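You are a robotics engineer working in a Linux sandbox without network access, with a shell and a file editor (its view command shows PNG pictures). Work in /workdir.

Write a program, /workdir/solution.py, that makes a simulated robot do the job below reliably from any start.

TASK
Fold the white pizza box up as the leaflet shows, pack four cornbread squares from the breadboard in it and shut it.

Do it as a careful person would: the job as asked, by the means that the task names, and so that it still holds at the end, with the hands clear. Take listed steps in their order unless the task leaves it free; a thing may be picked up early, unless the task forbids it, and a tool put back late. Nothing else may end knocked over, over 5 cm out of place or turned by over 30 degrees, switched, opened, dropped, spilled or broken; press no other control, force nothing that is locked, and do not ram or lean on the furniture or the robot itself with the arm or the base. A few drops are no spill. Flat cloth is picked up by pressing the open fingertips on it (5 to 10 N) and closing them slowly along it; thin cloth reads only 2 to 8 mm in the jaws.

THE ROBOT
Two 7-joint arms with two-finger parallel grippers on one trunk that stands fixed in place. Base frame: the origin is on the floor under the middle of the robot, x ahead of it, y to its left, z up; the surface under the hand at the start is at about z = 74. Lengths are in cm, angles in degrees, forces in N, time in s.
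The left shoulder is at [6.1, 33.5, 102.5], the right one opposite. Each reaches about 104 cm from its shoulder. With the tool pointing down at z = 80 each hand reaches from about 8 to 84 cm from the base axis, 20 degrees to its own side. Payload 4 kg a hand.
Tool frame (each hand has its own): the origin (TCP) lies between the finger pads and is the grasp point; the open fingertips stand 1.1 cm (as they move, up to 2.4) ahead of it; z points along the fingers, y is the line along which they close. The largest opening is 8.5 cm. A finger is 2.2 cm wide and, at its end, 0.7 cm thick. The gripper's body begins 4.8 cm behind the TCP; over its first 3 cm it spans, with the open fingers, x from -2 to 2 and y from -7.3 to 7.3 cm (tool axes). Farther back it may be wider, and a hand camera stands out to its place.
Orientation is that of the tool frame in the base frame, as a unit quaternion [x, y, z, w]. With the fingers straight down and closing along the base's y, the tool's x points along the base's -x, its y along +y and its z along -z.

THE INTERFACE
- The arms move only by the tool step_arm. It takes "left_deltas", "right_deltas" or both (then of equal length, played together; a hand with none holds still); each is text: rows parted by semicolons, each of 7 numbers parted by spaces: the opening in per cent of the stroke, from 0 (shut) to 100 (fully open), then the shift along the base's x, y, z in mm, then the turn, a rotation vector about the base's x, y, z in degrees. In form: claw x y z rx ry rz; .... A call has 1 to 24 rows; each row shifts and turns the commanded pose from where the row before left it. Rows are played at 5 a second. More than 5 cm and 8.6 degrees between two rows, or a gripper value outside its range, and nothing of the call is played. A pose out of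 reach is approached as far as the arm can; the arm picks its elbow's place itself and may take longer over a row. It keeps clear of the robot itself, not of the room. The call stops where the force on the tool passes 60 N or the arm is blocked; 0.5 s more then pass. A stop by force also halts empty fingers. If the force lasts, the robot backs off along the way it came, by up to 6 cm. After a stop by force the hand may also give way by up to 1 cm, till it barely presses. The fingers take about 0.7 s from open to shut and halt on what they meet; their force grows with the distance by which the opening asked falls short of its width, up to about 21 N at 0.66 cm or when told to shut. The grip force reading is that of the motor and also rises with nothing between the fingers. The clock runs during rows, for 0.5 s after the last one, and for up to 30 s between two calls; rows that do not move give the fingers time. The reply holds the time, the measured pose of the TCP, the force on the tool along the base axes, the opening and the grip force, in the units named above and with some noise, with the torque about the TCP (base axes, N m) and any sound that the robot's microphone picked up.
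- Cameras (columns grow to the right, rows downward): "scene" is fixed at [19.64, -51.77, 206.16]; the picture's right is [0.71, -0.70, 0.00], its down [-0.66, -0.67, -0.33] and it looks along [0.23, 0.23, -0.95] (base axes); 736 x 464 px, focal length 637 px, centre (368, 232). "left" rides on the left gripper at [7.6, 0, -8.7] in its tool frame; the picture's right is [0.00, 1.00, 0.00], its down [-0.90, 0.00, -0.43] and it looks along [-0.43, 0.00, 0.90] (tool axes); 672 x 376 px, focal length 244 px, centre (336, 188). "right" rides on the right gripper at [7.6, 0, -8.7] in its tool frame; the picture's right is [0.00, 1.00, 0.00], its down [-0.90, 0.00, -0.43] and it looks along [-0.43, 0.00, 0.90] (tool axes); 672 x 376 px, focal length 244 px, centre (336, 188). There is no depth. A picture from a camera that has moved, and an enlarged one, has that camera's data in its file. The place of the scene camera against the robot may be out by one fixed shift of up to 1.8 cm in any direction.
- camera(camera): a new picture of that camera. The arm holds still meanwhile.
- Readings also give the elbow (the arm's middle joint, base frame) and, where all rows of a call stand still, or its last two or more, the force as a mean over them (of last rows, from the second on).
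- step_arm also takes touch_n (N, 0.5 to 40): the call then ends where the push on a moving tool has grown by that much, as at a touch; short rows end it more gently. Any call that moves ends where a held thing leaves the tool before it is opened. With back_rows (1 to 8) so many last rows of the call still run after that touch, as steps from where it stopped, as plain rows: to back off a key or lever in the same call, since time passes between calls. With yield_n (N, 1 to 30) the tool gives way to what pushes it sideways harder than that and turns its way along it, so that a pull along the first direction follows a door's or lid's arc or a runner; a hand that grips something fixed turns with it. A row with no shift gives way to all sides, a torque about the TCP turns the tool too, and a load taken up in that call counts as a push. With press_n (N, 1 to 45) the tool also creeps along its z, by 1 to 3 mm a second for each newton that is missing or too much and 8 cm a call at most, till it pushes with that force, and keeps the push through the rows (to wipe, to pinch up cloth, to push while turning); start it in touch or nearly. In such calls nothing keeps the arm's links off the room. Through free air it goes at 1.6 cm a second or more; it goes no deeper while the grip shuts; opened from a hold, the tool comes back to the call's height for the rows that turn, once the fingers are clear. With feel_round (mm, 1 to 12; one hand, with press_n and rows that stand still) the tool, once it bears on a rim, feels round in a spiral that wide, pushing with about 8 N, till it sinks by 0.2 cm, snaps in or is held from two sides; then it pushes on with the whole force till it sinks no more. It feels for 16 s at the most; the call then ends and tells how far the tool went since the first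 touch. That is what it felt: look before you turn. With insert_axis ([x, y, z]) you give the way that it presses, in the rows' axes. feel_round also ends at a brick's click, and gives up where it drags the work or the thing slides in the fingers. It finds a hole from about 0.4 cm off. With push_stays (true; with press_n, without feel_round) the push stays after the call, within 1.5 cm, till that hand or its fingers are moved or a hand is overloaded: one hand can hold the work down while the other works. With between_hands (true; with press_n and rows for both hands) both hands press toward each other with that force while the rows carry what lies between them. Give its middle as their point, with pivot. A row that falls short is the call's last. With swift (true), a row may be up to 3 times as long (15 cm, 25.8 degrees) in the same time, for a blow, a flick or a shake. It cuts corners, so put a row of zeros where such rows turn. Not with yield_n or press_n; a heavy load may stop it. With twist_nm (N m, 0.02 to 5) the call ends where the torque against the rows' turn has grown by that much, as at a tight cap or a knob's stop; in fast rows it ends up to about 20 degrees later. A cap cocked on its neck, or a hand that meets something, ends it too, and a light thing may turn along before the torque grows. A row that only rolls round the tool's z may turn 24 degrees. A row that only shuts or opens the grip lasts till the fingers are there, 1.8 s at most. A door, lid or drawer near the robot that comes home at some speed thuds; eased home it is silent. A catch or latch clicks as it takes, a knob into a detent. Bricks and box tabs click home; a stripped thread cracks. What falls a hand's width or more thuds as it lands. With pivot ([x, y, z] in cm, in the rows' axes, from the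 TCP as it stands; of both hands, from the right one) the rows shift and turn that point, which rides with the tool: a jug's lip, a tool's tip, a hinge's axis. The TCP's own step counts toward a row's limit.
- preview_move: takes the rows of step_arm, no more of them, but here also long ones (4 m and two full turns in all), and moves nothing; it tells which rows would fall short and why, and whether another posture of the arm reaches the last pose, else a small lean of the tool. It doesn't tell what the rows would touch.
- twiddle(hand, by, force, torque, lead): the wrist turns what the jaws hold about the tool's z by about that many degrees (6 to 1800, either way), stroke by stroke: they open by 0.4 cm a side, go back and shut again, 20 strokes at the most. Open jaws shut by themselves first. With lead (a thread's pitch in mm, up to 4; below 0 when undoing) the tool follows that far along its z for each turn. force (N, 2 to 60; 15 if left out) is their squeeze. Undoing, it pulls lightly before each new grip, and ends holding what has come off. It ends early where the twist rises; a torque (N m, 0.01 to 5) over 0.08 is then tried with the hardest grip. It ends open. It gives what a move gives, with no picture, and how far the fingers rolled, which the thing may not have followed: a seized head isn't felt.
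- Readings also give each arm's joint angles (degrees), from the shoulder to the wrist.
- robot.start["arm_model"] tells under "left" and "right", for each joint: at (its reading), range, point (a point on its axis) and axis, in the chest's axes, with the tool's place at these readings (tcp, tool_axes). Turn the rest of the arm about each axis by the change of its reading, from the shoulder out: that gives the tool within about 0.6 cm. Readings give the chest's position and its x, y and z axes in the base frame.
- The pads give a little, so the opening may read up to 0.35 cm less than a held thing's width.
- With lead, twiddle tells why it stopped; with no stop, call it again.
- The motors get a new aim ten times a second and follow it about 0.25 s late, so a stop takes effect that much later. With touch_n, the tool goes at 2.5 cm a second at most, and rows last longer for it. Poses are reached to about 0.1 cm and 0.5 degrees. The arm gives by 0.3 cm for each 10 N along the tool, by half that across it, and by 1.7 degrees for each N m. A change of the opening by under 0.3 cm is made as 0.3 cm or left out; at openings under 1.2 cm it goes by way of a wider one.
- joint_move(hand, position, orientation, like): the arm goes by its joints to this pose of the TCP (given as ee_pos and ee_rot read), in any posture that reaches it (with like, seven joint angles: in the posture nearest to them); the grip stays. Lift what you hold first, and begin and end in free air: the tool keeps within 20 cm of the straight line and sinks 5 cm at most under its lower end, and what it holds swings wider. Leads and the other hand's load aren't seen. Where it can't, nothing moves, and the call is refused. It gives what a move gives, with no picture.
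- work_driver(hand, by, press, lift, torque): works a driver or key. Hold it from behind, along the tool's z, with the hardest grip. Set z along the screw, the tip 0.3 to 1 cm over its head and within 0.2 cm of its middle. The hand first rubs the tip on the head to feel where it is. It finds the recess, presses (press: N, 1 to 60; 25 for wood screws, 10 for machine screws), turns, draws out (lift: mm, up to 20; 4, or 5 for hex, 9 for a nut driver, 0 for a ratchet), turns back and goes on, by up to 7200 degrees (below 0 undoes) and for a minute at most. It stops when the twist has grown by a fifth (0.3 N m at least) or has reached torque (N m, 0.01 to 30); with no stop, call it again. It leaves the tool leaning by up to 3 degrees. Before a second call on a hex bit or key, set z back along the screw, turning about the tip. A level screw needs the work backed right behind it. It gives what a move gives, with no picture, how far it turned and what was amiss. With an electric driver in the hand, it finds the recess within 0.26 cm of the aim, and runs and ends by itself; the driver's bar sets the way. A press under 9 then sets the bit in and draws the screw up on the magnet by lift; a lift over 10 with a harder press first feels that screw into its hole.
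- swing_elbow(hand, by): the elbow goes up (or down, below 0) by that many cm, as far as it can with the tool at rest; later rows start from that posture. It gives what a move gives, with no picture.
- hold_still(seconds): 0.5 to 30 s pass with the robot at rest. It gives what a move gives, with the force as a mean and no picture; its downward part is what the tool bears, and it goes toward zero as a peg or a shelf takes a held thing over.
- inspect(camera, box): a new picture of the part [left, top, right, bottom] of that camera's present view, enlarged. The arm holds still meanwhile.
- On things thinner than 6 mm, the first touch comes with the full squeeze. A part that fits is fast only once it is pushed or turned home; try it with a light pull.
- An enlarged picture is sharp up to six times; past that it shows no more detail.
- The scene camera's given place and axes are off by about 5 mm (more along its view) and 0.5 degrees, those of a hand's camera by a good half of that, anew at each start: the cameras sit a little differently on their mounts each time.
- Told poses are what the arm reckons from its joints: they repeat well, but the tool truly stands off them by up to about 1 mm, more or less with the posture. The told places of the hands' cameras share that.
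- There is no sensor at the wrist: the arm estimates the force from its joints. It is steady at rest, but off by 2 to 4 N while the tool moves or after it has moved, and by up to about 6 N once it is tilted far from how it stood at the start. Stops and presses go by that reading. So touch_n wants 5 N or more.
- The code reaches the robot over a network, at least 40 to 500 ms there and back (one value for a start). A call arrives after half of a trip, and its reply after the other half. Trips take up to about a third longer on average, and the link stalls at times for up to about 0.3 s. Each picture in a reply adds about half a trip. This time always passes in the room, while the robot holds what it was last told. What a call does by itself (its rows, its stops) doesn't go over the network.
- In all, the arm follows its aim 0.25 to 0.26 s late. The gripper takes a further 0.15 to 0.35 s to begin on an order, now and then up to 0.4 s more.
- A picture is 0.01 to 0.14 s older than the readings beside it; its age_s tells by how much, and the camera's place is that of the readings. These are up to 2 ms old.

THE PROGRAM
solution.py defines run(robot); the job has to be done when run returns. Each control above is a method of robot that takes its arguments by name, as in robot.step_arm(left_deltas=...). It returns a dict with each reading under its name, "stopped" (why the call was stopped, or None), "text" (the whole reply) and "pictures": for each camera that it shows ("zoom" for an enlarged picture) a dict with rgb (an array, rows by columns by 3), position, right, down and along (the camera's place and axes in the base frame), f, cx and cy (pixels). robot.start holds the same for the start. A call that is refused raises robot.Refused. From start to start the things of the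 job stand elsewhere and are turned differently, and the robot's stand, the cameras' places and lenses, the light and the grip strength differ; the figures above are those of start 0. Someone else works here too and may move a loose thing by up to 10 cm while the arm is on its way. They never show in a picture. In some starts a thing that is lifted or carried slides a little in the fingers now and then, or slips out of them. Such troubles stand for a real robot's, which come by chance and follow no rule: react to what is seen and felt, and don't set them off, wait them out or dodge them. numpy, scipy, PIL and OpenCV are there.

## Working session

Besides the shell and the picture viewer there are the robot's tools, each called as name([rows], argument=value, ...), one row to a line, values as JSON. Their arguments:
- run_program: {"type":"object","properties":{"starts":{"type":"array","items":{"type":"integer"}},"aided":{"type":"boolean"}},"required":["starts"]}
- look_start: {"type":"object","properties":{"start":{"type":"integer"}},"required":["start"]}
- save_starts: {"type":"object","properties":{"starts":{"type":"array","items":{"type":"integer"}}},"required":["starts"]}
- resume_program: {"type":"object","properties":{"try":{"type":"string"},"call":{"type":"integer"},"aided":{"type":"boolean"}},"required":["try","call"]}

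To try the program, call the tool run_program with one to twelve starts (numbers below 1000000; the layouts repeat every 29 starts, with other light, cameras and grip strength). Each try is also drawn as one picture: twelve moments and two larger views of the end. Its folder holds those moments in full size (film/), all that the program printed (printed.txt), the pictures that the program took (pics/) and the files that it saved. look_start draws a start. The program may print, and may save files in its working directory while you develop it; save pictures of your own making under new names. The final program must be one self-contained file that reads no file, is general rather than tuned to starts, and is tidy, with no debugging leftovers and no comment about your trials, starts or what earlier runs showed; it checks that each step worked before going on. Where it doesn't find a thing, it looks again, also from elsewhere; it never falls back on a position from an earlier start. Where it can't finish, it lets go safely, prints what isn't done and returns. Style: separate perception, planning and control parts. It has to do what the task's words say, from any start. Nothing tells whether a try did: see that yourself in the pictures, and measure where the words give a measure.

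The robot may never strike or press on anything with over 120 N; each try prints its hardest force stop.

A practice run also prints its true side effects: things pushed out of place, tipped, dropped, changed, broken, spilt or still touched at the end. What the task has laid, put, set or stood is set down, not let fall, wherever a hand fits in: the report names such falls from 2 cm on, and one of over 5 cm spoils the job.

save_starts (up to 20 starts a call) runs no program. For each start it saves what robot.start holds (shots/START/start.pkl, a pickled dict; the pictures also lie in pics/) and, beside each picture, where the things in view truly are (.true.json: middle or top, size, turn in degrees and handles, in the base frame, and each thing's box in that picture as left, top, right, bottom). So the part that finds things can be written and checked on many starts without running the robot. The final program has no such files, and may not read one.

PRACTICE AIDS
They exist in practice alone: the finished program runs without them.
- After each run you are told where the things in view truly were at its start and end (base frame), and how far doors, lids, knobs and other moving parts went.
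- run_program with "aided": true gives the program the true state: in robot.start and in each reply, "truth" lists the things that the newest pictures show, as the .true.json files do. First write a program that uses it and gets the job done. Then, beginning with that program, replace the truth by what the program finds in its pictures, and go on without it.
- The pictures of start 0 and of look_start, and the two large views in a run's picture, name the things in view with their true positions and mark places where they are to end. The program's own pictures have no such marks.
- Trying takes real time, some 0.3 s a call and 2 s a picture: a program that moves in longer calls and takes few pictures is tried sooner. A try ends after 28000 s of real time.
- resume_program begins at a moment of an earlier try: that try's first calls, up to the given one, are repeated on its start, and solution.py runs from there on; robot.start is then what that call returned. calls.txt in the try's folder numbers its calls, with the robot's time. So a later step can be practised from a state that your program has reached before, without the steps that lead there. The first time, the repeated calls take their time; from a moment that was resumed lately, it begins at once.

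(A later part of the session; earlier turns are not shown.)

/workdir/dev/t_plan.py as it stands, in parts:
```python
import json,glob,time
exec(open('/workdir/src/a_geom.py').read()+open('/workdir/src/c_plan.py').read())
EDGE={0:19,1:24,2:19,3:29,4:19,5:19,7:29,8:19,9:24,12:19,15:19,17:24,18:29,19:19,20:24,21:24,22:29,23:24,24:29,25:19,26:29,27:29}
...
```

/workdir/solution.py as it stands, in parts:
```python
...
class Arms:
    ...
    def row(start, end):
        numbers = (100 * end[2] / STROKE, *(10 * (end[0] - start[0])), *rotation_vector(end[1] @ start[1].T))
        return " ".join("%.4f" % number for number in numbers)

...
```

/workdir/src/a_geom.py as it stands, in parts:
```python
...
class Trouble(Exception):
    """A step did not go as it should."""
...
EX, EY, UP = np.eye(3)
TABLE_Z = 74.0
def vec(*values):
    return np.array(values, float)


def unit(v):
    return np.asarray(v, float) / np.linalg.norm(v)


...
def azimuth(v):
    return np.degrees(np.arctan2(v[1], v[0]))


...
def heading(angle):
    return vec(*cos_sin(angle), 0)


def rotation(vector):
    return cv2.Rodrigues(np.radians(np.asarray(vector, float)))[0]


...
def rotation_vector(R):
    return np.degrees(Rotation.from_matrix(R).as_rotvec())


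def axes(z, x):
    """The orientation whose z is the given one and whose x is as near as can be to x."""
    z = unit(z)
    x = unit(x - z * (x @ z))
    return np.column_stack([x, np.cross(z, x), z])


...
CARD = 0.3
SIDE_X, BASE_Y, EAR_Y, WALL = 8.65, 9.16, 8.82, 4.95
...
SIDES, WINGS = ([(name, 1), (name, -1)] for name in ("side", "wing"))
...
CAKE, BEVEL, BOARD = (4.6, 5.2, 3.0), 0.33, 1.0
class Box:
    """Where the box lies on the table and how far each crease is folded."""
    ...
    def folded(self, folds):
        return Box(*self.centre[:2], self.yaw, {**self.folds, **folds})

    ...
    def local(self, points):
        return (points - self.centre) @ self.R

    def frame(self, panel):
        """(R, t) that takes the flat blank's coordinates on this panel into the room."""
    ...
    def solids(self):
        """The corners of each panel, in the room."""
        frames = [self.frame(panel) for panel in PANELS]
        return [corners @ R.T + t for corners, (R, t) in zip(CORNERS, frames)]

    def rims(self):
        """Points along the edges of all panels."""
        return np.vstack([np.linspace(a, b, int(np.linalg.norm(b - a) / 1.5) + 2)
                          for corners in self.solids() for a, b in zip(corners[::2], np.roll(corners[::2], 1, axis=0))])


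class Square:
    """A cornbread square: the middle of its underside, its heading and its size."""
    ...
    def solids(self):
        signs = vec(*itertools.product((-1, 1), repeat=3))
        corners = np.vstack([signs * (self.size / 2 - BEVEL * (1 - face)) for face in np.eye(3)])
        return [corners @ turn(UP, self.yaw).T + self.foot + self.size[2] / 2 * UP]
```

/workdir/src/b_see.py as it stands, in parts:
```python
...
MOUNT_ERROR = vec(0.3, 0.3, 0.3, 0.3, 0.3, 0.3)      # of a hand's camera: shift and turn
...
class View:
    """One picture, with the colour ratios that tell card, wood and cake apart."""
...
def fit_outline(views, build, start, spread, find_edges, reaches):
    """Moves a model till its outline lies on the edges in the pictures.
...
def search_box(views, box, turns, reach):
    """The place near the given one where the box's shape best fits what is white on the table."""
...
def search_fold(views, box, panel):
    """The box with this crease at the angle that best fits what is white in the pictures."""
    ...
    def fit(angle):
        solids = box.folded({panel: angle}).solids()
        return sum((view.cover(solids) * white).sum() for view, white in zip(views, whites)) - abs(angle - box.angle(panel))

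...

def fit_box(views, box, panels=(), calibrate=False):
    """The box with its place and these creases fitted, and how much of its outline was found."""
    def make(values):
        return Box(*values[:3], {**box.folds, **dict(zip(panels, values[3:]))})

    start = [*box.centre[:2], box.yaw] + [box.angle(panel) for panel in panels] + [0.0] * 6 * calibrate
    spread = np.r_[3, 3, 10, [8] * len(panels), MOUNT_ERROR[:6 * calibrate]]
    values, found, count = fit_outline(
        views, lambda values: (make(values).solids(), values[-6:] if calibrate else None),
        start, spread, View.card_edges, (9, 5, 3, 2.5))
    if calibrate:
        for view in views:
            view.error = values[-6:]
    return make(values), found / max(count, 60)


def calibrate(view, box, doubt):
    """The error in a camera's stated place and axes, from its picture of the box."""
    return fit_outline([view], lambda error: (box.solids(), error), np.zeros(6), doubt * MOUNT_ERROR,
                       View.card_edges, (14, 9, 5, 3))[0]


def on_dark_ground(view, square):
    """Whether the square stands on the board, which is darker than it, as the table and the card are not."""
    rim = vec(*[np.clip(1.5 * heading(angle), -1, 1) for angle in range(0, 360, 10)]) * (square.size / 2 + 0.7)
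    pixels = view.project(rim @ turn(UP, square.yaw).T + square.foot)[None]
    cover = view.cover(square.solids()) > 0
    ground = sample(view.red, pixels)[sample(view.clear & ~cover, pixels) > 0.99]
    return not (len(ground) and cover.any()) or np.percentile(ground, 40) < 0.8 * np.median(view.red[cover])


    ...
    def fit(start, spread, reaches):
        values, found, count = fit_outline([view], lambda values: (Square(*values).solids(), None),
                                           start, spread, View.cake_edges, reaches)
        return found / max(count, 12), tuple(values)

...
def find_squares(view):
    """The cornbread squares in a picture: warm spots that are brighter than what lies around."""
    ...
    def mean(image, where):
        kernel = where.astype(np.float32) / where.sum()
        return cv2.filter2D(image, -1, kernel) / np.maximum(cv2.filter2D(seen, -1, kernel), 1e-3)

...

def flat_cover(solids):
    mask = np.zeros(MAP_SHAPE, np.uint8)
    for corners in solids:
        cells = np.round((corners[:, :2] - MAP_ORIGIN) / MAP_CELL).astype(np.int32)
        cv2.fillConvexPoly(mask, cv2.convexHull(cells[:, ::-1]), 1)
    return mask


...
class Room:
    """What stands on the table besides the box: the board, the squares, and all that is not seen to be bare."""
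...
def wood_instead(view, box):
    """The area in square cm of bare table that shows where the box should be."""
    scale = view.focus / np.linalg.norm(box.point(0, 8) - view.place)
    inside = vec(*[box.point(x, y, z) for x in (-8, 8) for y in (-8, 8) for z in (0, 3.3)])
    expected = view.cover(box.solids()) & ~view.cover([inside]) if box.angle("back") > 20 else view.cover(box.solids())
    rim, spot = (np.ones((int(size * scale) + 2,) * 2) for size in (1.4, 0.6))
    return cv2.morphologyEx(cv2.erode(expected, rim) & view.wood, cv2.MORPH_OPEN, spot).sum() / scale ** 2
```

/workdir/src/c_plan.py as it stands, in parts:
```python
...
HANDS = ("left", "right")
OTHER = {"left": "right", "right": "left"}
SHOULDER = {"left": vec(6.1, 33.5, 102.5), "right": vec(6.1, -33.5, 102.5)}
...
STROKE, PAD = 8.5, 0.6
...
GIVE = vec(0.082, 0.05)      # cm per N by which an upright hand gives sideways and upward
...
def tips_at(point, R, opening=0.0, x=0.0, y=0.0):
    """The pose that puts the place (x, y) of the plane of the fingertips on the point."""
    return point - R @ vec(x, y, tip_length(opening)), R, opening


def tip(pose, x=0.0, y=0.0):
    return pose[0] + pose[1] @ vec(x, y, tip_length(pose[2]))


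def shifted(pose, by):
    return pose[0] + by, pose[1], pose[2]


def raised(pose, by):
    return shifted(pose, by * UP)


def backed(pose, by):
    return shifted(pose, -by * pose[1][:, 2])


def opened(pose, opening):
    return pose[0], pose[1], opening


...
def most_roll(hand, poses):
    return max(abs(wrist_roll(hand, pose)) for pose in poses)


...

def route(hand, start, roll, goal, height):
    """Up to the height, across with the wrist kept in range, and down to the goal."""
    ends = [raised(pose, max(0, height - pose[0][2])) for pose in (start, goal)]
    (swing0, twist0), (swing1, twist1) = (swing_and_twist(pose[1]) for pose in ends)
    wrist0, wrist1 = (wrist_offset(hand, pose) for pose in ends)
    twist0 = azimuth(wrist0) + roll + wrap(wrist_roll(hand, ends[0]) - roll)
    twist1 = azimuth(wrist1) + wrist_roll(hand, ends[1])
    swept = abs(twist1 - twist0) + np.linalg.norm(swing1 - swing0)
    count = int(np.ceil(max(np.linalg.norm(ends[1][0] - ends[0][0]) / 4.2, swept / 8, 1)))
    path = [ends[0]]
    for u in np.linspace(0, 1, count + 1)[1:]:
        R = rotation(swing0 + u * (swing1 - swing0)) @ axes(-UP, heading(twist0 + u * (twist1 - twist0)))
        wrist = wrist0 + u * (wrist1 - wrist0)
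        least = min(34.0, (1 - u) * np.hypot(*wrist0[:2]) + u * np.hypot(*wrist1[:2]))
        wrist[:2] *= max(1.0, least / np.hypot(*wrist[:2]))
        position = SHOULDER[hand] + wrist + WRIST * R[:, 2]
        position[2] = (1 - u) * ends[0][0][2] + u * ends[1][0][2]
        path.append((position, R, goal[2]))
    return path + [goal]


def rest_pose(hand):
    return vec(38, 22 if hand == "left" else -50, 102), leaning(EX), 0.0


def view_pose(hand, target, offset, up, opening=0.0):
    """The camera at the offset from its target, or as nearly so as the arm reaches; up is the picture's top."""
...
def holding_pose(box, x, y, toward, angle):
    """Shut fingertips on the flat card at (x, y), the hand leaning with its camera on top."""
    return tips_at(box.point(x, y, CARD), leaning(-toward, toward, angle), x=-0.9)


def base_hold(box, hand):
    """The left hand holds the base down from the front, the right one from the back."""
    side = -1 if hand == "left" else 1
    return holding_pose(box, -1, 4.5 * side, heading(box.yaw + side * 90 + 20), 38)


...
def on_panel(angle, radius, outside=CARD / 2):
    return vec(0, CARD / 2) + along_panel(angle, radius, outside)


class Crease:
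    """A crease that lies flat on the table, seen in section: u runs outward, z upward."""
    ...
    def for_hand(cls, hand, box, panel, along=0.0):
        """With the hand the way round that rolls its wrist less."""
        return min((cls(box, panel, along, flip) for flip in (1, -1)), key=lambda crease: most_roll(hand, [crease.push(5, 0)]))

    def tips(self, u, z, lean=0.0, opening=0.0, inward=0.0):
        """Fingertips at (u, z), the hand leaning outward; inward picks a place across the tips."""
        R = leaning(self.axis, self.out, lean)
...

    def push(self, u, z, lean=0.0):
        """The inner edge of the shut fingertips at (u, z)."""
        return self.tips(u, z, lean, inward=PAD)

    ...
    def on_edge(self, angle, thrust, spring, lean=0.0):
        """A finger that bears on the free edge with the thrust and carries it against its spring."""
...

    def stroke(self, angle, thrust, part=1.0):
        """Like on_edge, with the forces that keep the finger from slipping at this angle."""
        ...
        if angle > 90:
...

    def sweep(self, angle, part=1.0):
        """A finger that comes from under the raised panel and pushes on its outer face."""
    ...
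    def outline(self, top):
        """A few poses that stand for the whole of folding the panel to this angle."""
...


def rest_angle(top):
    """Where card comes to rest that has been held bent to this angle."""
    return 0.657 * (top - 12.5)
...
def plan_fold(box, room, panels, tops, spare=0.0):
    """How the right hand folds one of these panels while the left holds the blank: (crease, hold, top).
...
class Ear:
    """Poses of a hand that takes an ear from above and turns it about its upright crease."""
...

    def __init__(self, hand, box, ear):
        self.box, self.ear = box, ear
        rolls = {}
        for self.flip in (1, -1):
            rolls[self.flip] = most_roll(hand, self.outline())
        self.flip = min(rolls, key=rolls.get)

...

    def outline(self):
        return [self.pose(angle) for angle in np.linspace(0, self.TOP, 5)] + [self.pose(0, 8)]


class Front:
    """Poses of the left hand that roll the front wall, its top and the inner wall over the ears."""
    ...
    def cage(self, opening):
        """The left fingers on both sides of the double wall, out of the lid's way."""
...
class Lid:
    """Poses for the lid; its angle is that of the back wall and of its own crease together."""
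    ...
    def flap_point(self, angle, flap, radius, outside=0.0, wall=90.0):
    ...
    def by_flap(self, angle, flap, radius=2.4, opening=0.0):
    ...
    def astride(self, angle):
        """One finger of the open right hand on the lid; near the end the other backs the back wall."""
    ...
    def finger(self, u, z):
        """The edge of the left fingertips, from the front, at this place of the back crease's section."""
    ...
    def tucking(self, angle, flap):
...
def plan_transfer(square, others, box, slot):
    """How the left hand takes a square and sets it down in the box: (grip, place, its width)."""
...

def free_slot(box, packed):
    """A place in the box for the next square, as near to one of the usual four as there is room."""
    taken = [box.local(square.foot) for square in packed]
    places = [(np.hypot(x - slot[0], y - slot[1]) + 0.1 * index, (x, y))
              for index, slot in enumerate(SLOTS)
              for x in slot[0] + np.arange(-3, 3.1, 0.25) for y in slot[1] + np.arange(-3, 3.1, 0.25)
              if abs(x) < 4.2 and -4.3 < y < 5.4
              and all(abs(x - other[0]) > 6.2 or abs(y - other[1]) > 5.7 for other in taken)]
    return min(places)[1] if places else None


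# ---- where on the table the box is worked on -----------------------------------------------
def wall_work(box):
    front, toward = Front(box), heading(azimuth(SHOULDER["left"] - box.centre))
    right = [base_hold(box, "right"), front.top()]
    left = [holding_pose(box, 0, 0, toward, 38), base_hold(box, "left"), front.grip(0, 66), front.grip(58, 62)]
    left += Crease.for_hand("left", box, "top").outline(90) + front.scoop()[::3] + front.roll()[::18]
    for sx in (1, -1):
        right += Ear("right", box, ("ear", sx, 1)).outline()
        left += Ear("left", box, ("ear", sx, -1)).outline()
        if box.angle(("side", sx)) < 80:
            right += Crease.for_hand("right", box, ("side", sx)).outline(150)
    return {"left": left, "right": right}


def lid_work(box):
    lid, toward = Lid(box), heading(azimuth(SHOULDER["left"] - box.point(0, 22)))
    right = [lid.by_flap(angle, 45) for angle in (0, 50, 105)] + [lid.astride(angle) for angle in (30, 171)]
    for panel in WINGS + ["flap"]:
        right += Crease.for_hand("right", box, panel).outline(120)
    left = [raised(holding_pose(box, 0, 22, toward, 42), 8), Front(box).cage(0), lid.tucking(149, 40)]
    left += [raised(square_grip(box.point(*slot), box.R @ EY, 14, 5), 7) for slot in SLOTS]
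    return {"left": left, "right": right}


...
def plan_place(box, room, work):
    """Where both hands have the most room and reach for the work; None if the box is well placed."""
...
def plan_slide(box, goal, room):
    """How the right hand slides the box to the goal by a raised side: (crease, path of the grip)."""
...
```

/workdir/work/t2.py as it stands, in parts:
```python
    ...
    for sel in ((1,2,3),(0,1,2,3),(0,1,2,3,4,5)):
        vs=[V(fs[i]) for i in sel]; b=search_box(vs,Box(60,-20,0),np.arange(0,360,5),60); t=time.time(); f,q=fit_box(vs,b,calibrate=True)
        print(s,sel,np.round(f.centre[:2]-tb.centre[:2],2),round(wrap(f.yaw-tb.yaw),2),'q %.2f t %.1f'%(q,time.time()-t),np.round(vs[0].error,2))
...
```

```bash
cd /workdir; python3 - <<'E'
p='src/c_plan.py'; s=open(p).read()
a=s.index("def wall_work("); b=s.index("def lid_work(")
s=s[:a]+'''def side_work(box):
    toward = heading(azimuth(SHOULDER["left"] - box.centre))
    right = Crease.for_hand("right", box, min(SIDES, key=box.angle)).outline(150)
    return {"left": [holding_pose(box, 0, 0, toward, 30), base_hold(box, "left")], "right": right}


def wall_work(box):
    front = Front(box)
    right = [base_hold(box, "right"), front.top()]
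    left = [base_hold(box, "left"), front.grip(0, 66), front.grip(58, 62)]
    left += Crease.for_hand("left", box, "top").outline(90) + front.scoop()[::3] + front.roll()[::18]
    for sx in (1, -1):
        right += Ear("right", box, ("ear", sx, 1)).outline()
        left += Ear("left", box, ("ear", sx, -1)).outline()
    return {"left": left, "right": right}


'''+s[b:]
s=s.replace('''def route(hand, start''','''def steps_between(start, end, step):
    return max(np.linalg.norm(end[0] - start[0]) / step, np.linalg.norm(rotation_vector(end[1] @ start[1].T)) / 8.3, 1)


def part_way(start, end, part):
    return start[0] + part * (end[0] - start[0]), rotation(part * rotation_vector(end[1] @ start[1].T)) @ start[1], end[2]


def route(hand, start''')
open(p,'w').write(s)
E
cat > src/d_ctrl.py <<'E'
# ======================================================================================
# Control: the arms
# ======================================================================================
class Arms:
    """Plays paths of poses on the robot and keeps track of what it was last told."""

    def __init__(self, robot):
        self.robot, self.reading, self.clicks = robot, robot.start, 0
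        self.aim = {hand: self.pose(hand) for hand in HANDS}

    def pose(self, hand):
        return (vec(*self.reading[hand + "_ee_pos"]), Rotation.from_quat(self.reading[hand + "_ee_rot"]).as_matrix(),
                float(np.clip(self.reading[hand + "_grip_width"], 0, STROKE)))

    def width(self, hand):
        return self.pose(hand)[2]

    def force(self, hand):
        return vec(*self.reading[hand + "_ft_force"])

    def call(self, name, **arguments):
        try:
            reply = getattr(self.robot, name)(**arguments)
        except self.robot.Refused as refusal:
            raise Trouble("the robot refused a call: %s" % refusal)
        if "left_ee_pos" in reply:
            self.reading = reply
        return reply

    def wait(self, seconds):
        self.call("hold_still", seconds=seconds)

    def rows(self, hand, path):
        return "; ".join(" ".join("%.4f" % number for number in (
            100 * end[2] / STROKE, *(10 * (end[0] - start[0])), *rotation_vector(end[1] @ start[1].T)))
            for start, end in zip([self.aim[hand]] + path, path))

    def follow(self, paths, step=3.0, carrying=False, **options):
        """Moves hands along paths of equal length, in rows of at most step cm.

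        Unless something is being carried, it goes on when card slides out from between the fingers.
        """
        rows, last = [], self.aim
        for poses in zip(*paths.values()):
            goal = dict(zip(paths, poses))
            count = int(np.ceil(max(steps_between(last[hand], goal[hand], step) for hand in goal) - 1e-6))
            rows += [{hand: part_way(last[hand], goal[hand], (index + 1) / count) for hand in goal} for index in range(count)]
            last = goal
        for first in range(0, len(rows), 24):
            part = rows[first:first + 24]
            reply = self.call("step_arm", **options,
                              **{hand + "_deltas": self.rows(hand, [row[hand] for row in part]) for hand in paths})
            self.clicks += "click" in reply["text"]
            self.aim.update(part[-1])
            if reply["stopped"] or "out of reach" in reply["text"]:
                wanted = dict(self.aim)
                for hand in HANDS:
                    self.settle(hand)
                slid = re.search(r"row (\d+).*held thing left", reply["text"])
                if carrying or not slid:
                    raise Trouble("a move was cut short (%s)" % (reply["stopped"] or "out of reach"))
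                for hand in set(HANDS) - set(paths):
                    self.move(hand, [wanted[hand]], 0.5)
                left_over = rows[min(first + int(slid[1]), len(rows) - 1):]
                return self.follow({hand: [row[hand] for row in left_over] for hand in paths}, step, **options)

    def move(self, hand, path, step=3.0, **options):
        self.follow({hand: path}, step, **options)

    def settle(self, hand):
        """Takes the measured pose as the aim; for a hand that touches nothing."""
        self.aim[hand] = opened(self.pose(hand), self.aim[hand][2])

    def grip(self, hand, opening):
        self.move(hand, [opened(self.aim[hand], opening)])

    def travel(self, hand, goal, height=88.0, step=4.6, **options):
        roll = self.reading[hand + "_joint angles"][6] * (-1 if hand == "left" else 1)
        path = route(hand, self.aim[hand], roll, goal, height)
        self.move(hand, path + [goal], step, **options)
        self.settle(hand)

    def rest(self, hand):
        if np.linalg.norm(self.aim[hand][0] - rest_pose(hand)[0]) > 1:
            self.travel(hand, rest_pose(hand))

    def lower(self, hand, pose):
        """The last way in, which is given up if the fingers meet something."""
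        self.move(hand, [pose], 0.5, touch_n=12)

    def press(self, hand, pose, force, sideways):
        """Bears down on the place with the force, and sideways with the given one."""
        self.move(hand, [raised(pose, 0.5)], 1.5)
        idle, give = self.force(hand), 0.11 * np.eye(3) - 0.05 * np.outer(pose[1][:, 2], pose[1][:, 2])
        offset = felt = np.zeros(3)
        for part in (0.3, 0.65, 1, 1):
            offset = offset - give @ (part * (force * UP - sideways) - felt)
            offset *= min(1, 3.2 / np.linalg.norm(offset))
            self.move(hand, [shifted(pose, offset)], 0.4)
            felt = self.force(hand) - idle
        if felt[2] < force / 2:
            raise Trouble("the %s hand finds nothing to hold down" % hand)

    def lift_off(self, hand):
        """Takes the load off a pressing finger and draws it back."""
        here = opened(self.pose(hand), self.aim[hand][2])
        self.move(hand, [raised(here, 0.1), raised(here, 0.6)], 0.4)
        self.move(hand, [backed(raised(here, 2), 7)])

    def let_go(self):
        """Frees both hands from whatever they touch or hold and takes them away."""
        for hand in HANDS:
            self.move(hand, [opened(self.pose(hand), self.aim[hand][2])], 0.4)
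            if 0.15 < self.width(hand) < 6:
                self.grip(hand, self.width(hand) + 1.5)
        for hand in HANDS:
            if self.aim[hand][0][2] < 96:
                self.move(hand, [backed(raised(self.aim[hand], 0.5), 1), backed(raised(self.aim[hand], 1), 7)], 1.0)
        for hand in HANDS:
            self.rest(hand)


# ======================================================================================
# Control: looking
# ======================================================================================
SURVEY = {"right": (vec(56, -22, TABLE_Z), (120, 0, -120)), "left": (vec(56, 4, TABLE_Z), (70, -50))}
VIEW_HEIGHT = 41.0


class Eyes:
    """Takes pictures and keeps what is known of the box, the squares and the room."""

    def __init__(self, arms):
        self.arms, self.errors = arms, {camera: np.zeros(6) for camera in HANDS + ("scene",)}
        self.box = self.room = None
        self.squares = []

    def view(self, camera):
        picture = self.arms.call("camera", camera=camera)["pictures"][camera]
        return View(picture, self.errors[camera], None if camera == "scene" else self.arms.width(camera))

    def view_from(self, hand, target, offset, up):
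        self.arms.travel(hand, view_pose(hand, target, offset, up), 100)
        return self.view(hand)

    def look_round(self, hand, shift):
        target, rolls = SURVEY[hand]
        self.arms.rest(OTHER[hand])
        return [self.view_from(hand, target + shift, VIEW_HEIGHT * UP, heading(azimuth(target - SHOULDER[hand]) + roll))
                for roll in rolls]

    def survey(self):
        """Finds the flat blank and, by it, how the cameras sit; then what else is on the table."""
        for shift in (0 * EX, -14 * EY, 8 * EX + 12 * EY):
            views = self.look_round("right", shift)
            box, share = fit_box(views, search_box(views, Box(60, -20, 0), range(0, 360, 5), 60), calibrate=True)
            if share > 0.6:
                self.box, self.errors["right"] = box, views[0].error
                break
        else:
            raise Trouble("the flat box is not in sight")
        self.arms.rest("right")
        others = {"scene": [self.view("scene")], "left": self.look_round("left", 0 * EX)}
        for camera, doubt in (("scene", 4), ("left", 1)):
            self.errors[camera] = calibrate(others[camera], box, doubt)
        self.squares = merged(square for view in others["left"] + views for square in find_squares(view))
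        self.room = Room(views + others["left"] + others["scene"], box, self.squares)

    def find_box(self, changed=()):
        """Measures where the box is and how it is folded; the changed creases may be at any angle."""
        self.arms.rest("left")
        for aside in (1, -1, 0):
            middle = self.box.rims().mean(axis=0) * (1, 1, 0) + TABLE_Z * UP
            up = self.box.R @ EX * np.sign(self.box.R[:, 0] @ (middle - SHOULDER["right"]))
            across = 6 * up + aside * 8 * self.box.R @ EY
            views = [self.view_from("right", middle, VIEW_HEIGHT * UP + side * across, up) for side in (1, -1)]
            box, share = refit_box(views, self.box, changed)
            if share > 0.5:
                self.box = box
            if share > 0.7:
                return
        raise Trouble("the box is not in sight")

    def confirm(self, *hands):
        """Makes sure that the box is still where it was."""
        if any(wood_instead(self.view(camera), self.box) > 3 for camera in ("scene",) + hands):
            raise Trouble("the box has been moved")

    def is_packed(self, square):
        return max(abs(self.box.local(square.foot)[:2])) < SIDE_X

    def find_packed(self):
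        views = [self.view_from("left", self.box.centre, 30 * UP - ahead * self.box.R @ EY, up)
                 for ahead, up in ((4, self.box.R @ EY * 0.4 + EX),)]
        return merged(square for view in views for square in find_squares(view) if self.is_packed(square))

    def find_loose(self):
        """The squares outside the box: first where some were last seen, then all around."""
        known = [np.mean([square.foot for square in self.squares], axis=0)] if self.squares else []
        for target in known + [vec(x, y, TABLE_Z) for x, y in ((62, 10), (52, -4), (72, 0), (56, 24), (62, -18))]:
            view = self.view_from("left", target, 30 * UP, unit((target - SHOULDER["left"]) * (1, 1, 0)))
            squares = [square for square in find_squares(view) if not self.is_packed(square)]
            if squares:
                self.squares = squares
                return squares
        raise Trouble("no more squares are in sight")
E
cat > src/e_job.py <<'E'
# ======================================================================================
# Control: the job
# ======================================================================================
UPRIGHT = 80.0               # walls and wings have to stand at least this steeply
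SQUEEZE, DENT = 0.32, 0.2    # the jaws shut this far below a square's width, and then read this much more


class Job:
    def __init__(self, robot):
        self.arms = Arms(robot)
        self.eyes = Eyes(self.arms)
        self.packed, self.locked, self.changed = [], False, []

    @property
    def box(self):
        return self.eyes.box

    def expect(self, folds):
        self.eyes.box = self.box.folded(folds)

    def is_up(self, panels, least=UPRIGHT):
        return all(self.box.angle(panel) > least for panel in panels)

    # ---- the order of the work ---------------------------------------------------------
    def steps(self):
        """Each step: what it brings about, the test for that, the means, and the room that it needs."""
        back_ears, front_ears = ([("ear", sx, sy) for sx in (1, -1)] for sy in (1, -1))
        return [
            ("a side wall is raised", lambda: max(map(self.box.angle, SIDES)) > 52, self.raise_first_side, None),
            ("both side walls stand", lambda: self.is_up(SIDES), self.raise_side, None),
            ("the back ears are folded in", lambda: self.is_up(back_ears, 60), lambda: self.fold_ears("right", back_ears), wall_work),
            ("the front ears are folded in", lambda: self.is_up(front_ears, 60), lambda: self.fold_ears("left", front_ears), wall_work),
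            ("the front wall is rolled over and locked", lambda: self.locked and self.is_up(["front"], 75), self.fold_front, wall_work),
            ("the wings are folded", lambda: self.is_up(WINGS, 88), self.fold_wing, lid_work),
            ("the flap is folded", lambda: self.is_up(["flap"], 38), lambda: self.fold(["flap"], (84,), 3), lid_work),
            ("the back wall and lid are raised", lambda: self.is_up(["back"], 25), self.raise_lid, lid_work),
            ("four squares are packed", lambda: len(self.packed) >= 4, self.pack, lid_work),
            ("the lid is shut", lambda: self.box.angle("back") + self.box.angle("lid") > 174, self.shut, lid_work)]

    def run(self):
        steps = self.steps()
        try:
            self.eyes.survey()
            while steps:
                self.carry_out(*steps[0])
                steps.pop(0)
        except Trouble as trouble:
            print("Stopped because %s. Not done: %s." % (trouble, "; ".join(step[0] for step in steps)))
        self.arms.let_go()

    def carry_out(self, what, done, act, work):
        """Acts and looks till the step is done; after trouble the hands let go and begin anew."""
        for _ in range(6):
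            if done():
                return
            self.changed = []
            try:
                if work:
                    self.make_room(work)
                act()
            except Trouble as trouble:
                print("Trying again, because %s." % trouble)
                self.arms.let_go()
            self.eyes.find_box(self.changed)
        if not done():
            raise Trouble("the tries ran out")

    # ---- shared moves ------------------------------------------------------------------
    def pinch(self, hand):
        self.arms.grip(hand, 0)
        self.check_card(hand)

    def check_card(self, hand):
        if not 0.15 < self.arms.width(hand) < 0.7:
            raise Trouble("the %s hand has not got the card" % hand)

    def hold_down(self, hand, pose, force, sideways=0 * EX):
        self.arms.travel(hand, backed(pose, 5), 90)
        self.eyes.confirm(hand)
        self.arms.press(hand, pose, force, sideways)
        self.eyes.confirm()

    def hold_front(self):
        front = Front(self.box)
        self.arms.travel("left", backed(front.cage(2.6), 4.5), 90)
        self.eyes.confirm("left")
        self.arms.lower("left", front.cage(2.6))
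        self.arms.grip("left", 1.15)

    def free_front(self):
        self.arms.grip("left", 2.6)
        self.arms.move("left", [backed(self.arms.aim["left"], 7)], 1.5)

    def make_room(self, work):
        """Slides the box by a side wall to where the hands can do this work."""
        arms = self.arms
        for _ in range(2):
            goal = plan_place(self.box, self.eyes.room, work)
            if goal is None:
                return
            crease, path = plan_slide(self.box, goal, self.eyes.room)
            angle = min(self.box.angle(crease.panel), 90)
            low, high = (on_panel(angle, radius, 0)[0] for radius in (2.4, WALL))
            middle, opening = (low + high) / 2, high - low + 2.4
            arms.travel("right", crease.tips(middle, 6.5, 0, opening))
            self.eyes.confirm("right")
            arms.lower("right", crease.tips(middle, 2.4, 0, opening))
            arms.move("right", [crease.tips(part * middle, 2.4, 0, part * opening) for part in np.linspace(1, 0, 7)])
            self.pinch("right")
            arms.move("right", path, 1.5)
            arms.grip("right", opening + middle)
            arms.move("right", [raised(arms.aim["right"], 6)], 1.5)
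            self.eyes.box = goal
            self.eyes.find_box()

    # ---- panels that lie flat ------------------------------------------------------------
    def find_edge(self, hand, crease, preload):
        """Slides a finger over the table against the free edge and gives the thrust that it has there."""
        arms, start, reach = self.arms, crease.length + 1.5, crease.length - preload
        arms.move(hand, [crease.push(start, 0.6)], 0.7)
        arms.settle(hand)
        arms.move(hand, [crease.push(start, -0.4)], 0.25)
        for _ in range(4):
            arms.move(hand, [crease.push(reach, -0.4)], 0.25)
            bent = (tip(arms.pose(hand)) - tip(arms.aim[hand])) @ crease.out
            if bent > preload - 0.15:
                crease.origin = crease.origin + np.clip(reach + bent - crease.length + 0.15, -0.8, 0.8) * crease.out
                return (bent + 0.15) / GIVE[0]
            reach -= preload - bent + 0.1
            if reach < crease.length - preload - 1.0:
                break
        raise Trouble("the finger finds no edge")

    def lift_edge(self, crease):
        """Levers a flat panel off the table by its edge, so that a finger can get under it."""
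        thrust, length = self.find_edge("right", crease, 1.25), crease.length
        self.arms.move("right", [crease.stroke(angle, thrust) for angle in [*range(0, 61, 3), 60, 60, 60]])
        self.arms.move("right", [crease.stroke(30 + 30 * part, thrust, part) for part in np.linspace(1, 0, 7)]
                       + [crease.push(length + 1.6, length / 2 + 0.5)], 1.0)

    def push_over(self, crease, top, seconds):
        """Bends a panel from below to the top angle, holds it there till it takes a set, and eases it back."""
        arms, angles, rest = self.arms, np.arange(top, 14, -4)[::-1], rest_angle(top)
        arms.move("right", [crease.push(crease.length + 1.6, 0.4)], 1.0)
        arms.settle("right")
        arms.move("right", [crease.sweep(angle) for angle in angles if angle < 70], 1.0, touch_n=16)
        arms.move("right", [crease.sweep(angle) for angle in angles if angle >= 70], 1.0)
        arms.wait(seconds)
        parts = np.linspace(1, 0, 12)
        if top < 100:
            back = [crease.sweep(rest + part * (top - rest), part) for part in parts]
            back.append(shifted(back[-1], 0.8 * crease.out))
        else:
            back = [crease.stroke(rest + 6 + part * (top - rest - 6), 0, part / 2) for part in parts]
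        arms.move("right", back + [shifted(back[-1], 0.2 * crease.out + UP), shifted(back[-1], 0.5 * crease.out + 4 * UP)], 1.0)

    def fold(self, panels, tops, seconds=6):
        plan = plan_fold(self.box, self.eyes.room, panels, tops)
        if plan is None:
            raise Trouble("the hands can't both reach the box")
        crease, hold, top = plan
        self.arms.travel("right", crease.push(crease.length + 1.5, 2.0))
        self.hold_down("left", hold, 27, 8.5 * crease.out)
        self.changed = [crease.panel]
        if self.box.angle(crease.panel) < 15:
            self.lift_edge(crease)
        self.push_over(crease, top, seconds)
        self.expect({crease.panel: rest_angle(top) - 3})
        self.arms.lift_off("left")

    def raise_first_side(self):
        self.fold(SIDES, (150, 130, 110))

    def raise_side(self):
        side = min(SIDES, key=self.box.angle)
        if not plan_fold(self.box, self.eyes.room, [side], (150,), spare=2):
            self.make_room(side_work)
        self.fold([side], (150,))

    def fold_wing(self):
        self.fold([min(WINGS, key=self.box.angle)], (159,))

    # ---- ears and front wall -------------------------------------------------------------
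    def fold_ears(self, hand, panels):
        arms = self.arms
        ears = [Ear(hand, self.box, panel) for panel in panels if self.box.angle(panel) < 60]
        if hand == "right":
            arms.travel(hand, ears[0].approach(7))
        self.hold_down(OTHER[hand], base_hold(self.box, OTHER[hand]), 12)
        for ear in ears:
            arms.travel(hand, ear.approach(6))
            arms.lower(hand, ear.approach(2.7))
            self.pinch(hand)
            arms.move(hand, [ear.pose(angle) for angle in np.linspace(ear.start, Ear.TOP, 19)])
            arms.wait(6)
            self.check_card(hand)
            arms.move(hand, [ear.pose(angle) for angle in np.linspace(Ear.TOP, 86, 8)])
            arms.grip(hand, 2.5)
            arms.move(hand, [ear.pose(86, 8, 2.5)], 1.5)
            self.expect({ear.panel: 83})
        if hand == "left":
            arms.rest(hand)
        arms.lift_off(OTHER[hand])

    def lift_inner_wall(self):
        """Creases the inner wall first, so that its tabs will later come down over their slots."""
        arms, crease = self.arms, Crease.for_hand("left", self.box, "top")
        arms.travel("left", crease.push(crease.length + 1.5, 2.0))
        thrust = self.find_edge("left", crease, 1.5)
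        self.changed = ["inner"]
        arms.move("left", [crease.on_edge(angle, np.interp(angle, [6, 18, 60], [thrust, 21, 20]), min(3.5, angle / 9))
                           for angle in range(0, 88, 3)])
        arms.wait(3)
        arms.move("left", [crease.on_edge(52 + 35 * part, 18 * part, 3.5 * part) for part in np.linspace(1, 0, 8)]
                  + [crease.push(crease.length + 1.5, crease.length + 2)], 1.0)
        self.expect({"inner": 48})

    def lift_front_wall(self, front):
        """Takes the inner wall by its faces, bends it further and raises the front wall by it."""
        arms = self.arms
        self.changed = ["inner"]
        arms.travel("left", front.grip(0, 66, 6.5, 4.6))
        arms.move("left", [front.grip(0, 66, 2.2, opening) for opening in np.linspace(4.6, 0, 8)], 1.5)
        self.pinch("left")
        arms.move("left", [front.grip(0, bend, 1.75) for bend in np.linspace(66, 110, 8)])
        arms.wait(3)
        self.changed = ["front"]
        arms.move("left", [front.grip(58 * part, np.interp(part, [0, 0.6, 1], [110, 70, 62])) for part in np.linspace(0, 1, 12)])
        arms.wait(5)
        arms.move("left", [front.grip(wall, 62) for wall in np.linspace(58, 35, 5)])
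        arms.grip("left", 3)
        arms.move("left", [front.grip(35, 62, 6.5, 3)], 1.5)
        self.expect({"front": 31, "inner": 58})

    def lock_front_wall(self, front):
        """The left hand rolls the double wall over the ears; the right one presses its tabs into their slots."""
        arms, scoop, top = self.arms, front.scoop(), front.top()
        arms.travel("left", scoop[0], 92)
        arms.move("left", scoop[1:3], 1.0)
        self.changed = ["front"]
        self.expect({"front": 52, "top": 33, "inner": 72})
        arms.move("left", scoop[3:] + front.roll())
        arms.move("left", [opened(arms.aim["left"], 0.5)] * 3)
        if not 0.75 < arms.width("left") < 1.25:
            raise Trouble("the inner wall does not lie against the ears")
        arms.lift_off("right")
        arms.travel("right", raised(top, 2.5))
        arms.move("right", [raised(top, 0.3)], 1.0)
        clicks, idle = arms.clicks, arms.force("right")[2]
        for depth in np.arange(0.5, 3.1, 0.5):
            arms.move("right", [raised(top, -depth)], 0.25)
            if arms.force("right")[2] - idle > 40:
                break
        arms.wait(4)
        self.locked = arms.clicks > clicks
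        arms.move("right", [top, raised(top, 6)], 0.7)
        arms.grip("left", 3)
        arms.move("left", [raised(arms.aim["left"], 7)], 1.5)
        if self.locked:
            self.expect({"front": 90, "top": 82, "inner": 98, **dict.fromkeys(SIDES, 88),
                         **{("ear", sx, -1): 90 for sx in (1, -1)}})

    def fold_front(self):
        front = Front(self.box)
        self.hold_down("right", base_hold(self.box, "right"), 27, -8.5 * self.box.R @ EY)
        if self.box.angle("inner") < 25:
            self.lift_inner_wall()
        if self.box.angle("front") < 20:
            self.lift_front_wall(front)
        self.lock_front_wall(front)

    # ---- lid -------------------------------------------------------------------------------
    def raise_lid(self):
        """Raises the back wall and the lid by the flap, and lets them spring back to a slant."""
        arms, lid, flap = self.arms, Lid(self.box), self.box.angle("flap")
        arms.travel("right", lid.by_flap(0, flap + 8, 6.5, 4.2))
        self.hold_front()
        arms.move("right", [lid.by_flap(0, flap + 8, 2.4, opening) for opening in (4.2, 3, 2, 1, 0)], 1.5)
        self.pinch("right")
        self.changed = ["back"]
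        arms.move("right", [lid.by_flap(angle, flap + np.interp(angle, [0, 20, 105], [8, 0, -20])) for angle in np.linspace(0, 105, 30)])
        arms.wait(5)
        arms.move("right", [lid.by_flap(44 + 61 * part, flap - 20 * part) for part in np.linspace(1, 0, 14)])
        arms.grip("right", 3)
        arms.move("right", [lid.by_flap(44, flap, 7, 3)], 1.5)
        self.expect({"back": 39, "lid": 2.5})
        self.free_front()

    def shut(self):
        """The right hand swings the lid over; the left one tucks the flap in and presses the lid home."""
        arms, lid = self.arms, Lid(self.box)
        start = self.box.angle("back") + self.box.angle("lid") - 11
        arms.travel("right", shifted(lid.astride(start), 4 * lid.out), 100)
        self.hold_front()
        arms.move("right", [lid.astride(start)], 1.5)
        arms.settle("right")
        self.changed = ["back"]
        arms.move("right", [lid.astride(angle) for angle in np.arange(149, start, -2.5)[::-1]])
        self.free_front()
        arms.travel("left", shifted(lid.tucking(149, 30), 2 * UP - 2 * lid.out), 92)
        arms.move("left", [lid.tucking(149, 30)], 1.0)
        arms.settle("left")
        self.tuck_flap(lid)
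        above = lid.finger(-15.3, 9.5)
        arms.move("left", [raised(arms.aim["left"], 3.5), above], 1.5)
        arms.follow({"left": [raised(above, -4.2)], "right": [lid.astride(178)]}, 0.5)
        arms.move("right", [shifted(arms.aim["right"], by) for by in (1.5 * UP + lid.out, 7 * UP + 3 * lid.out)], 1.0)
        arms.wait(3)
        arms.move("left", [above], 0.7)
        self.expect({"back": 88, "lid": 92, "flap": 88})
        self.changed = ["lid"]

    def tuck_flap(self, lid):
        arms, parts = self.arms, np.linspace(0, 1, 17)[1:]
        gives = [0.25 * max(0, 1.2 * part - 0.2) * lid.out for part in parts]
        arms.follow({"left": [shifted(lid.tucking(149 + 13 * part, 40 + 65 * part), give) for part, give in zip(parts, gives)],
                     "right": [shifted(lid.astride(149 + 13 * part), -give) for part, give in zip(parts, gives)]})
        wanted = CARD / 2 - lid.flap_point(162, 107, 3.0, CARD / 2)[0]
        for _ in range(3):
            right = arms.pose("right")
            behind = tip(right, y=right[2] / 2 * np.sign(right[1][:, 1] @ lid.out))
            extra = min((behind - tip(arms.pose("left"), x=-1.1)) @ lid.out - wanted, 0.7)
            if extra < 0.15:
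                break
            arms.follow({hand: [shifted(arms.aim[hand], share * extra * lid.out)] for hand, share in (("left", 0.9), ("right", -0.5))})
        left, squeeze = arms.aim["left"], arms.aim["right"][0] - lid.astride(162)[0]
        drop, parts = 6.0 - lid.flap_point(162, 105, 3.0, CARD / 2)[1], np.linspace(0, 1, 7)[1:]
        arms.follow({"left": [raised(left, drop * min(1, 1.5 * part)) for part in parts],
                     "right": [shifted(lid.astride(162 + 9 * part), squeeze) for part in parts]})
        arms.follow({"left": [shifted(arms.aim["left"], 0.5 * UP - 2.5 * lid.out)], "right": [lid.astride(171)]}, 0.45)

    # ---- squares ---------------------------------------------------------------------------
    def pack(self):
        self.arms.rest("right")
        self.packed = self.eyes.find_packed()
        for _ in range(4 - len(self.packed)):
            self.transfer(free_slot(self.box, self.packed))
            self.packed = self.eyes.find_packed()

    def transfer(self, slot):
        arms, eyes = self.arms, self.eyes
        square, grip = choose_square(eyes.find_loose(), self.box, slot)
        arms.travel("left", raised(opened(grip, 6.1), 6))
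        seen = [other for other in find_squares(eyes.view("left")) if np.linalg.norm(other.foot - square.foot) < 2]
        plan = seen and plan_transfer(seen[0], [other for other in eyes.squares if other is not square], self.box, slot)
        if not plan:
            raise Trouble("the square is no longer where it was")
        grip, place, width = plan
        eyes.confirm()
        arms.travel("left", raised(opened(grip, 6.1), 3), 80)
        arms.move("left", [opened(grip, 6.1)], 1.0)
        for width in sorted(CAKE[:2], reverse=True):
            arms.move("left", [opened(grip, width - SQUEEZE)] * 4)
            if arms.width("left") > width - SQUEEZE + DENT / 2:
                break
        else:
            raise Trouble("the fingers missed the square")
        opening = width - SQUEEZE
        grip, place = opened(grip, opening), opened(place, opening)
        height = place[0][2] + 5.6
        arms.move("left", [raised(grip, height - grip[0][2])], 1.5, carrying=True)
        arms.travel("left", raised(place, 5.6), height, 2.5, carrying=True)
        if arms.width("left") < opening + DENT / 2:
            raise Trouble("the square slipped out")
        arms.move("left", [place], 1.0, carrying=True)
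        arms.move("left", [opened(place, width + 0.6)] * 3)
        arms.move("left", [raised(arms.aim["left"], 6)], 1.5)


def run(robot):
    Job(robot).run()
E
python3 - <<'E'
p='/workdir/src/b_see.py'; s=open(p).read()
a=s.index("def calibrate("); b=s.index("def on_dark_ground")
s=s[:a]+'''def refit_box(views, box, changed):
    """Finds the box again after work on it: the best of several ways in which it may have changed."""
    guesses = [box, search_box(views, box, range(-40, 41, 4), 14)]
    for panel in changed:
        guesses += [search_fold(views, guess, panel) for guess in guesses]
    distinct = {(*np.round(guess.centre), round(guess.yaw / 4), *map(guess.angle, changed)): guess for guess in guesses[::-1]}
    return max((fit_box(views, guess, creases_in_sight(guess)) for guess in distinct.values()), key=lambda fit: fit[1])


def creases_in_sight(box):
    """The creases that have been worked on and that shape the outline of the box."""
    panels = [panel for panel in (*SIDES, *WINGS, "flap", "back", "lid") if panel in box.folds]
    panels += [panel for panel in ("front", "inner") if panel in box.folds][:1]
    return panels + [("ear", sx, sy) for sx in (1, -1) for sy in (1, -1)
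                     if box.angle(("side", sx)) > 50 and box.angle(("ear", sx, sy)) < 60]


def calibrate(views, box, doubt):
    """The error in a camera's stated place and axes, from its pictures of the box."""
    error = fit_outline(views, lambda error: (box.solids(), error), np.zeros(6), doubt * MOUNT_ERROR,
                        View.card_edges, (14, 9, 5, 3))[0]
    for view in views:
        view.error = error
    return error


'''+s[b:]
s=s.replace('''def flat_cover(''','''def merged(squares):
    """The squares without those that were seen twice."""
    kept = []
    for square in squares:
        kept += [square] * all(np.linalg.norm(square.foot - other.foot) > 3.5 for other in kept)
    return kept


def flat_cover(''')
s=s.replace("def fit_box(views, box, panels=(), calibrate=False):","def fit_box(views, box, panels=(), with_camera=False):").replace("[0.0] * 6 * calibrate","[0.0] * 6 * with_camera").replace("MOUNT_ERROR[:6 * calibrate]","MOUNT_ERROR[:6 * with_camera]").replace("if calibrate else None","if with_camera else None").replace("    if calibrate:\n","    if with_camera:\n")
open(p,'w').write(s)
p='/workdir/src/d_ctrl.py'; s=open(p).read()
s=s.replace("calibrate=True","with_camera=True"); open(p,'w').write(s)
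p='/workdir/src/c_plan.py'; s=open(p).read()
a=s.index("    def __init__(self, hand, box, ear):"); b=s.index("    def outline(self):\n        return [self.pose")
s=s[:a]+'''    def __init__(self, hand, box, panel):
        self.box, self.panel, self.start = box, panel, float(np.clip(box.angle(panel), -8, 60))
        rolls = {}
        for self.flip in (1, -1):
            rolls[self.flip] = most_roll(hand, self.outline())
        self.flip = min(rolls, key=rolls.get)

    def pose(self, angle, height=2.7, opening=0.0, wall=90.0):
        _, sx, sy = self.panel
        R, t = self.box.folded({("side", sx): wall, self.panel: angle}).frame(self.panel)
        return tips_at(R @ vec(sx * (SIDE_X + height), sy * (EAR_Y + 3.6), CARD / 2) + t, R @ axes(-sx * EX, self.flip * EY), opening)

    def approach(self, height):
        return self.pose(self.start, height, 3.5, self.box.angle(("side", self.panel[1])))

'''+s[b:]
s=s.replace('''def free_slot(''','''def choose_square(squares, box, slot):
    """The farthest of the squares that the left hand can take to this place, and its grip on it."""
    for square in sorted(squares, key=lambda square: -np.linalg.norm(square.foot - SHOULDER["left"])):
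        plan = slot and plan_transfer(square, [other for other in squares if other is not square], box, slot)
        if plan:
            return square, plan[0]
    raise Trouble("no square can be brought into the box")


def free_slot(''')
open(p,'w').write(s)
E
cat > dev/hook.py <<'E'
import pickle,time,traceback
N=[0]; TR={}; T0=time.time()
def _extra(r): return [l[:200] for l in r['text'].split('\n') if l.strip() and not l.startswith(('left_','right_','chest','time_s')) and 'joints allow' not in l]
def _note(r):
    if not r.get('truth'): return
    TR.clear(); sq=[]
    for t in r['truth']:
        n=t['name'].replace('white pizza box','').strip() or 'box'
        if n=='cornbread square': sq.append(t)
        else: TR[n]=t
    TR['sq']=sq
def _short(n): return ''.join(w[0] for w in n.split())
def angles():
    b=TR.get('box')
    return ('(%s %s %s) '%(*b['centre'][:2],round(b['yaw'])%360) if b else '')+' '.join(_short(n)+'=%.0f'%t['now'] for n,t in sorted(TR.items()) if 'now' in t and abs(t['now'])>1.5)
def _pn(p):
    if isinstance(p,str): return {'front':'fw','top':'wt','inner':'iw','back':'bw','lid':'l','flap':'lf'}[p]
    return 'lr'[p[1]>0]+{'side':'s','wing':'lw','ear':'fb'[p[-1]>0]+'e'}[p[0]]
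def _est(b): return '(%.1f %.1f %.0f) '%(*b.centre[:2],b.yaw%360)+' '.join('%s=%.0f'%(_pn(p),v) for p,v in sorted(b.folds.items(),key=lambda k:_pn(k[0])))
def _state(s): return ' '.join('%s e=%s F=%s w=%.2f'%(h[0],np.round(s.pose(h)[0]-s.aim[h][0],1).tolist(),np.round(s.force(h)).astype(int).tolist(),s.pose(h)[2]) for h in HANDS)
LOG=open('log.txt','w')
def dbg(*a): print(*a,file=LOG,flush=True)
_print=print
def print(*a,**k):
    if 'file' not in k: _print('#%d'%N[0],*a,file=LOG,flush=True)
    _print(*a,**k)
_call=Arms.call
def _dcall(s,name,**k):
    r=_call(s,name,**k); N[0]+=1; _note(r)
    who='/'.join(f.name for f in traceback.extract_stack()[-6:-1] if f.name not in ('follow','move','w','<listcomp>','<lambda>','<genexpr>'))
    if name=='camera': dbg('#%d pic %s %s'%(N[0],k['camera'],who))
    else:
        dbg('#%d t=%.0f %s %s | %s'%(N[0],s.reading['time_s'],who,_state(s),angles()),*_extra(r))
        if r.get('stopped') and 'held thing' not in r['stopped']: dbg('   joints',r['left_joint angles'],r['right_joint angles'])
    return r
Arms.call=_dcall
def _wrap(name,after):
    f=globals()[name]
    def w(*a,**k):
        r=f(*a,**k); after(r,*a,**k); return r
    globals()[name]=w
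_wrap('wood_instead',lambda r,*a: dbg('   wood %.1f'%r))
_wrap('refit_box',lambda r,*a: dbg('   share %.2f'%r[1]))
_wrap('plan_place',lambda r,b,room,work: r and dbg('   PLACE',work.__name__,_est(r)[:20]))
_wrap('plan_fold',lambda r,b,*a,**k: dbg('   FOLD',r and (r[0].panel,r[2],np.round(b.local(r[0].origin)[:2]).tolist(),np.round(b.local(tip(r[1]))[:2]).tolist(),round(np.degrees(np.arccos(-r[1][1][2,2]))))))
_wrap('find_squares',lambda r,v: dbg('   squares',[(*np.round(q.foot,1).tolist(),round(q.yaw%180)) for q in r],'true',[(*t['centre'],round(t['yaw']%180)) for t in TR.get('sq',[])]))
JOB=[]
def _save():
    j=JOB[0]; e=j.eyes
    pickle.dump(dict(errors=e.errors,box=(*e.box.centre[:2],e.box.yaw,e.box.folds),layers=[(d.astype(np.float16),z) for d,z in e.room.layers],squares=[(*q.foot,q.yaw) for q in e.squares],
        packed=[(*q.foot,q.yaw) for q in j.packed],job={k:v for k,v in vars(j).items() if isinstance(v,(bool,int,float))},aim=j.arms.aim),open('state_%d.pkl'%N[0],'wb'))
def _method(cls,name,after):
    f=getattr(cls,name)
    def w(s,*a,**k):
        r=f(s,*a,**k); after(s); return r
    setattr(cls,name,w)
def _seen(e):
    dbg('#%d SEEN t=%.0f %s\n     TRUE %s'%(N[0],e.arms.reading['time_s'],_est(e.box),angles())); _save()
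_method(Eyes,'find_box',_seen); _method(Eyes,'survey',_seen)
def run(robot):
    j=Job(robot); JOB.append(j); _note(robot.start)
    if 'STATE' in globals():
        import base64,zlib
        d=pickle.loads(zlib.decompress(base64.b64decode(STATE))); e=j.eyes
        e.errors=d['errors']; e.box=Box(*d['box']); e.room=Room.__new__(Room); e.room.layers=[(a.astype(np.float32),z) for a,z in d['layers']]
        e.squares=[Square(*q) for q in d['squares']]; j.packed=[Square(*q) for q in d['packed']]; vars(j).update(d['job']); e.survey=lambda:None
        for h in HANDS: j.arms.aim[h]=opened(j.arms.aim[h],d['aim'][h][2])
    j.run(); print('END t=%.0f calls=%d real=%.0f'%(j.arms.reading['time_s'],N[0],time.time()-T0))
E
cat > tools/res.py <<'E'
import sys,glob,zlib,base64,subprocess
run,call=sys.argv[1:3]; f=glob.glob(f'/workdir/runs/{int(run):03d}_*/**/state_{call}.pkl',recursive=True)
f=[x for x in f if len(sys.argv)<4 or 'start%s/'%sys.argv[3] in x][0]
subprocess.run('./mkdev',cwd='/workdir',shell=True)
open('/workdir/solution.py','a').write('\nSTATE=%r\n'%base64.b64encode(zlib.compress(open(f,'rb').read())).decode()); print(f)
E
cat mk; printf '#!/bin/sh\ncd /workdir; ./mk src/a_geom.py src/b_see.py src/c_plan.py src/d_ctrl.py src/e_job.py dev/hook.py\n' > mkdev; printf '#!/bin/sh\ncd /workdir; ./mk src/a_geom.py src/b_see.py src/c_plan.py src/d_ctrl.py src/e_job.py\n' > mkfinal; chmod +x mkdev mkfinal; ./mkdev; python3 -m pyflakes solution.py 2>&1 | head; python3 -c "
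import ast;ast.parse(open('solution.py').read())"
```

```text
#!/bin/bash
cd /workdir; cat "$@" > solution.py
python3.13: No module named pyflakes
```

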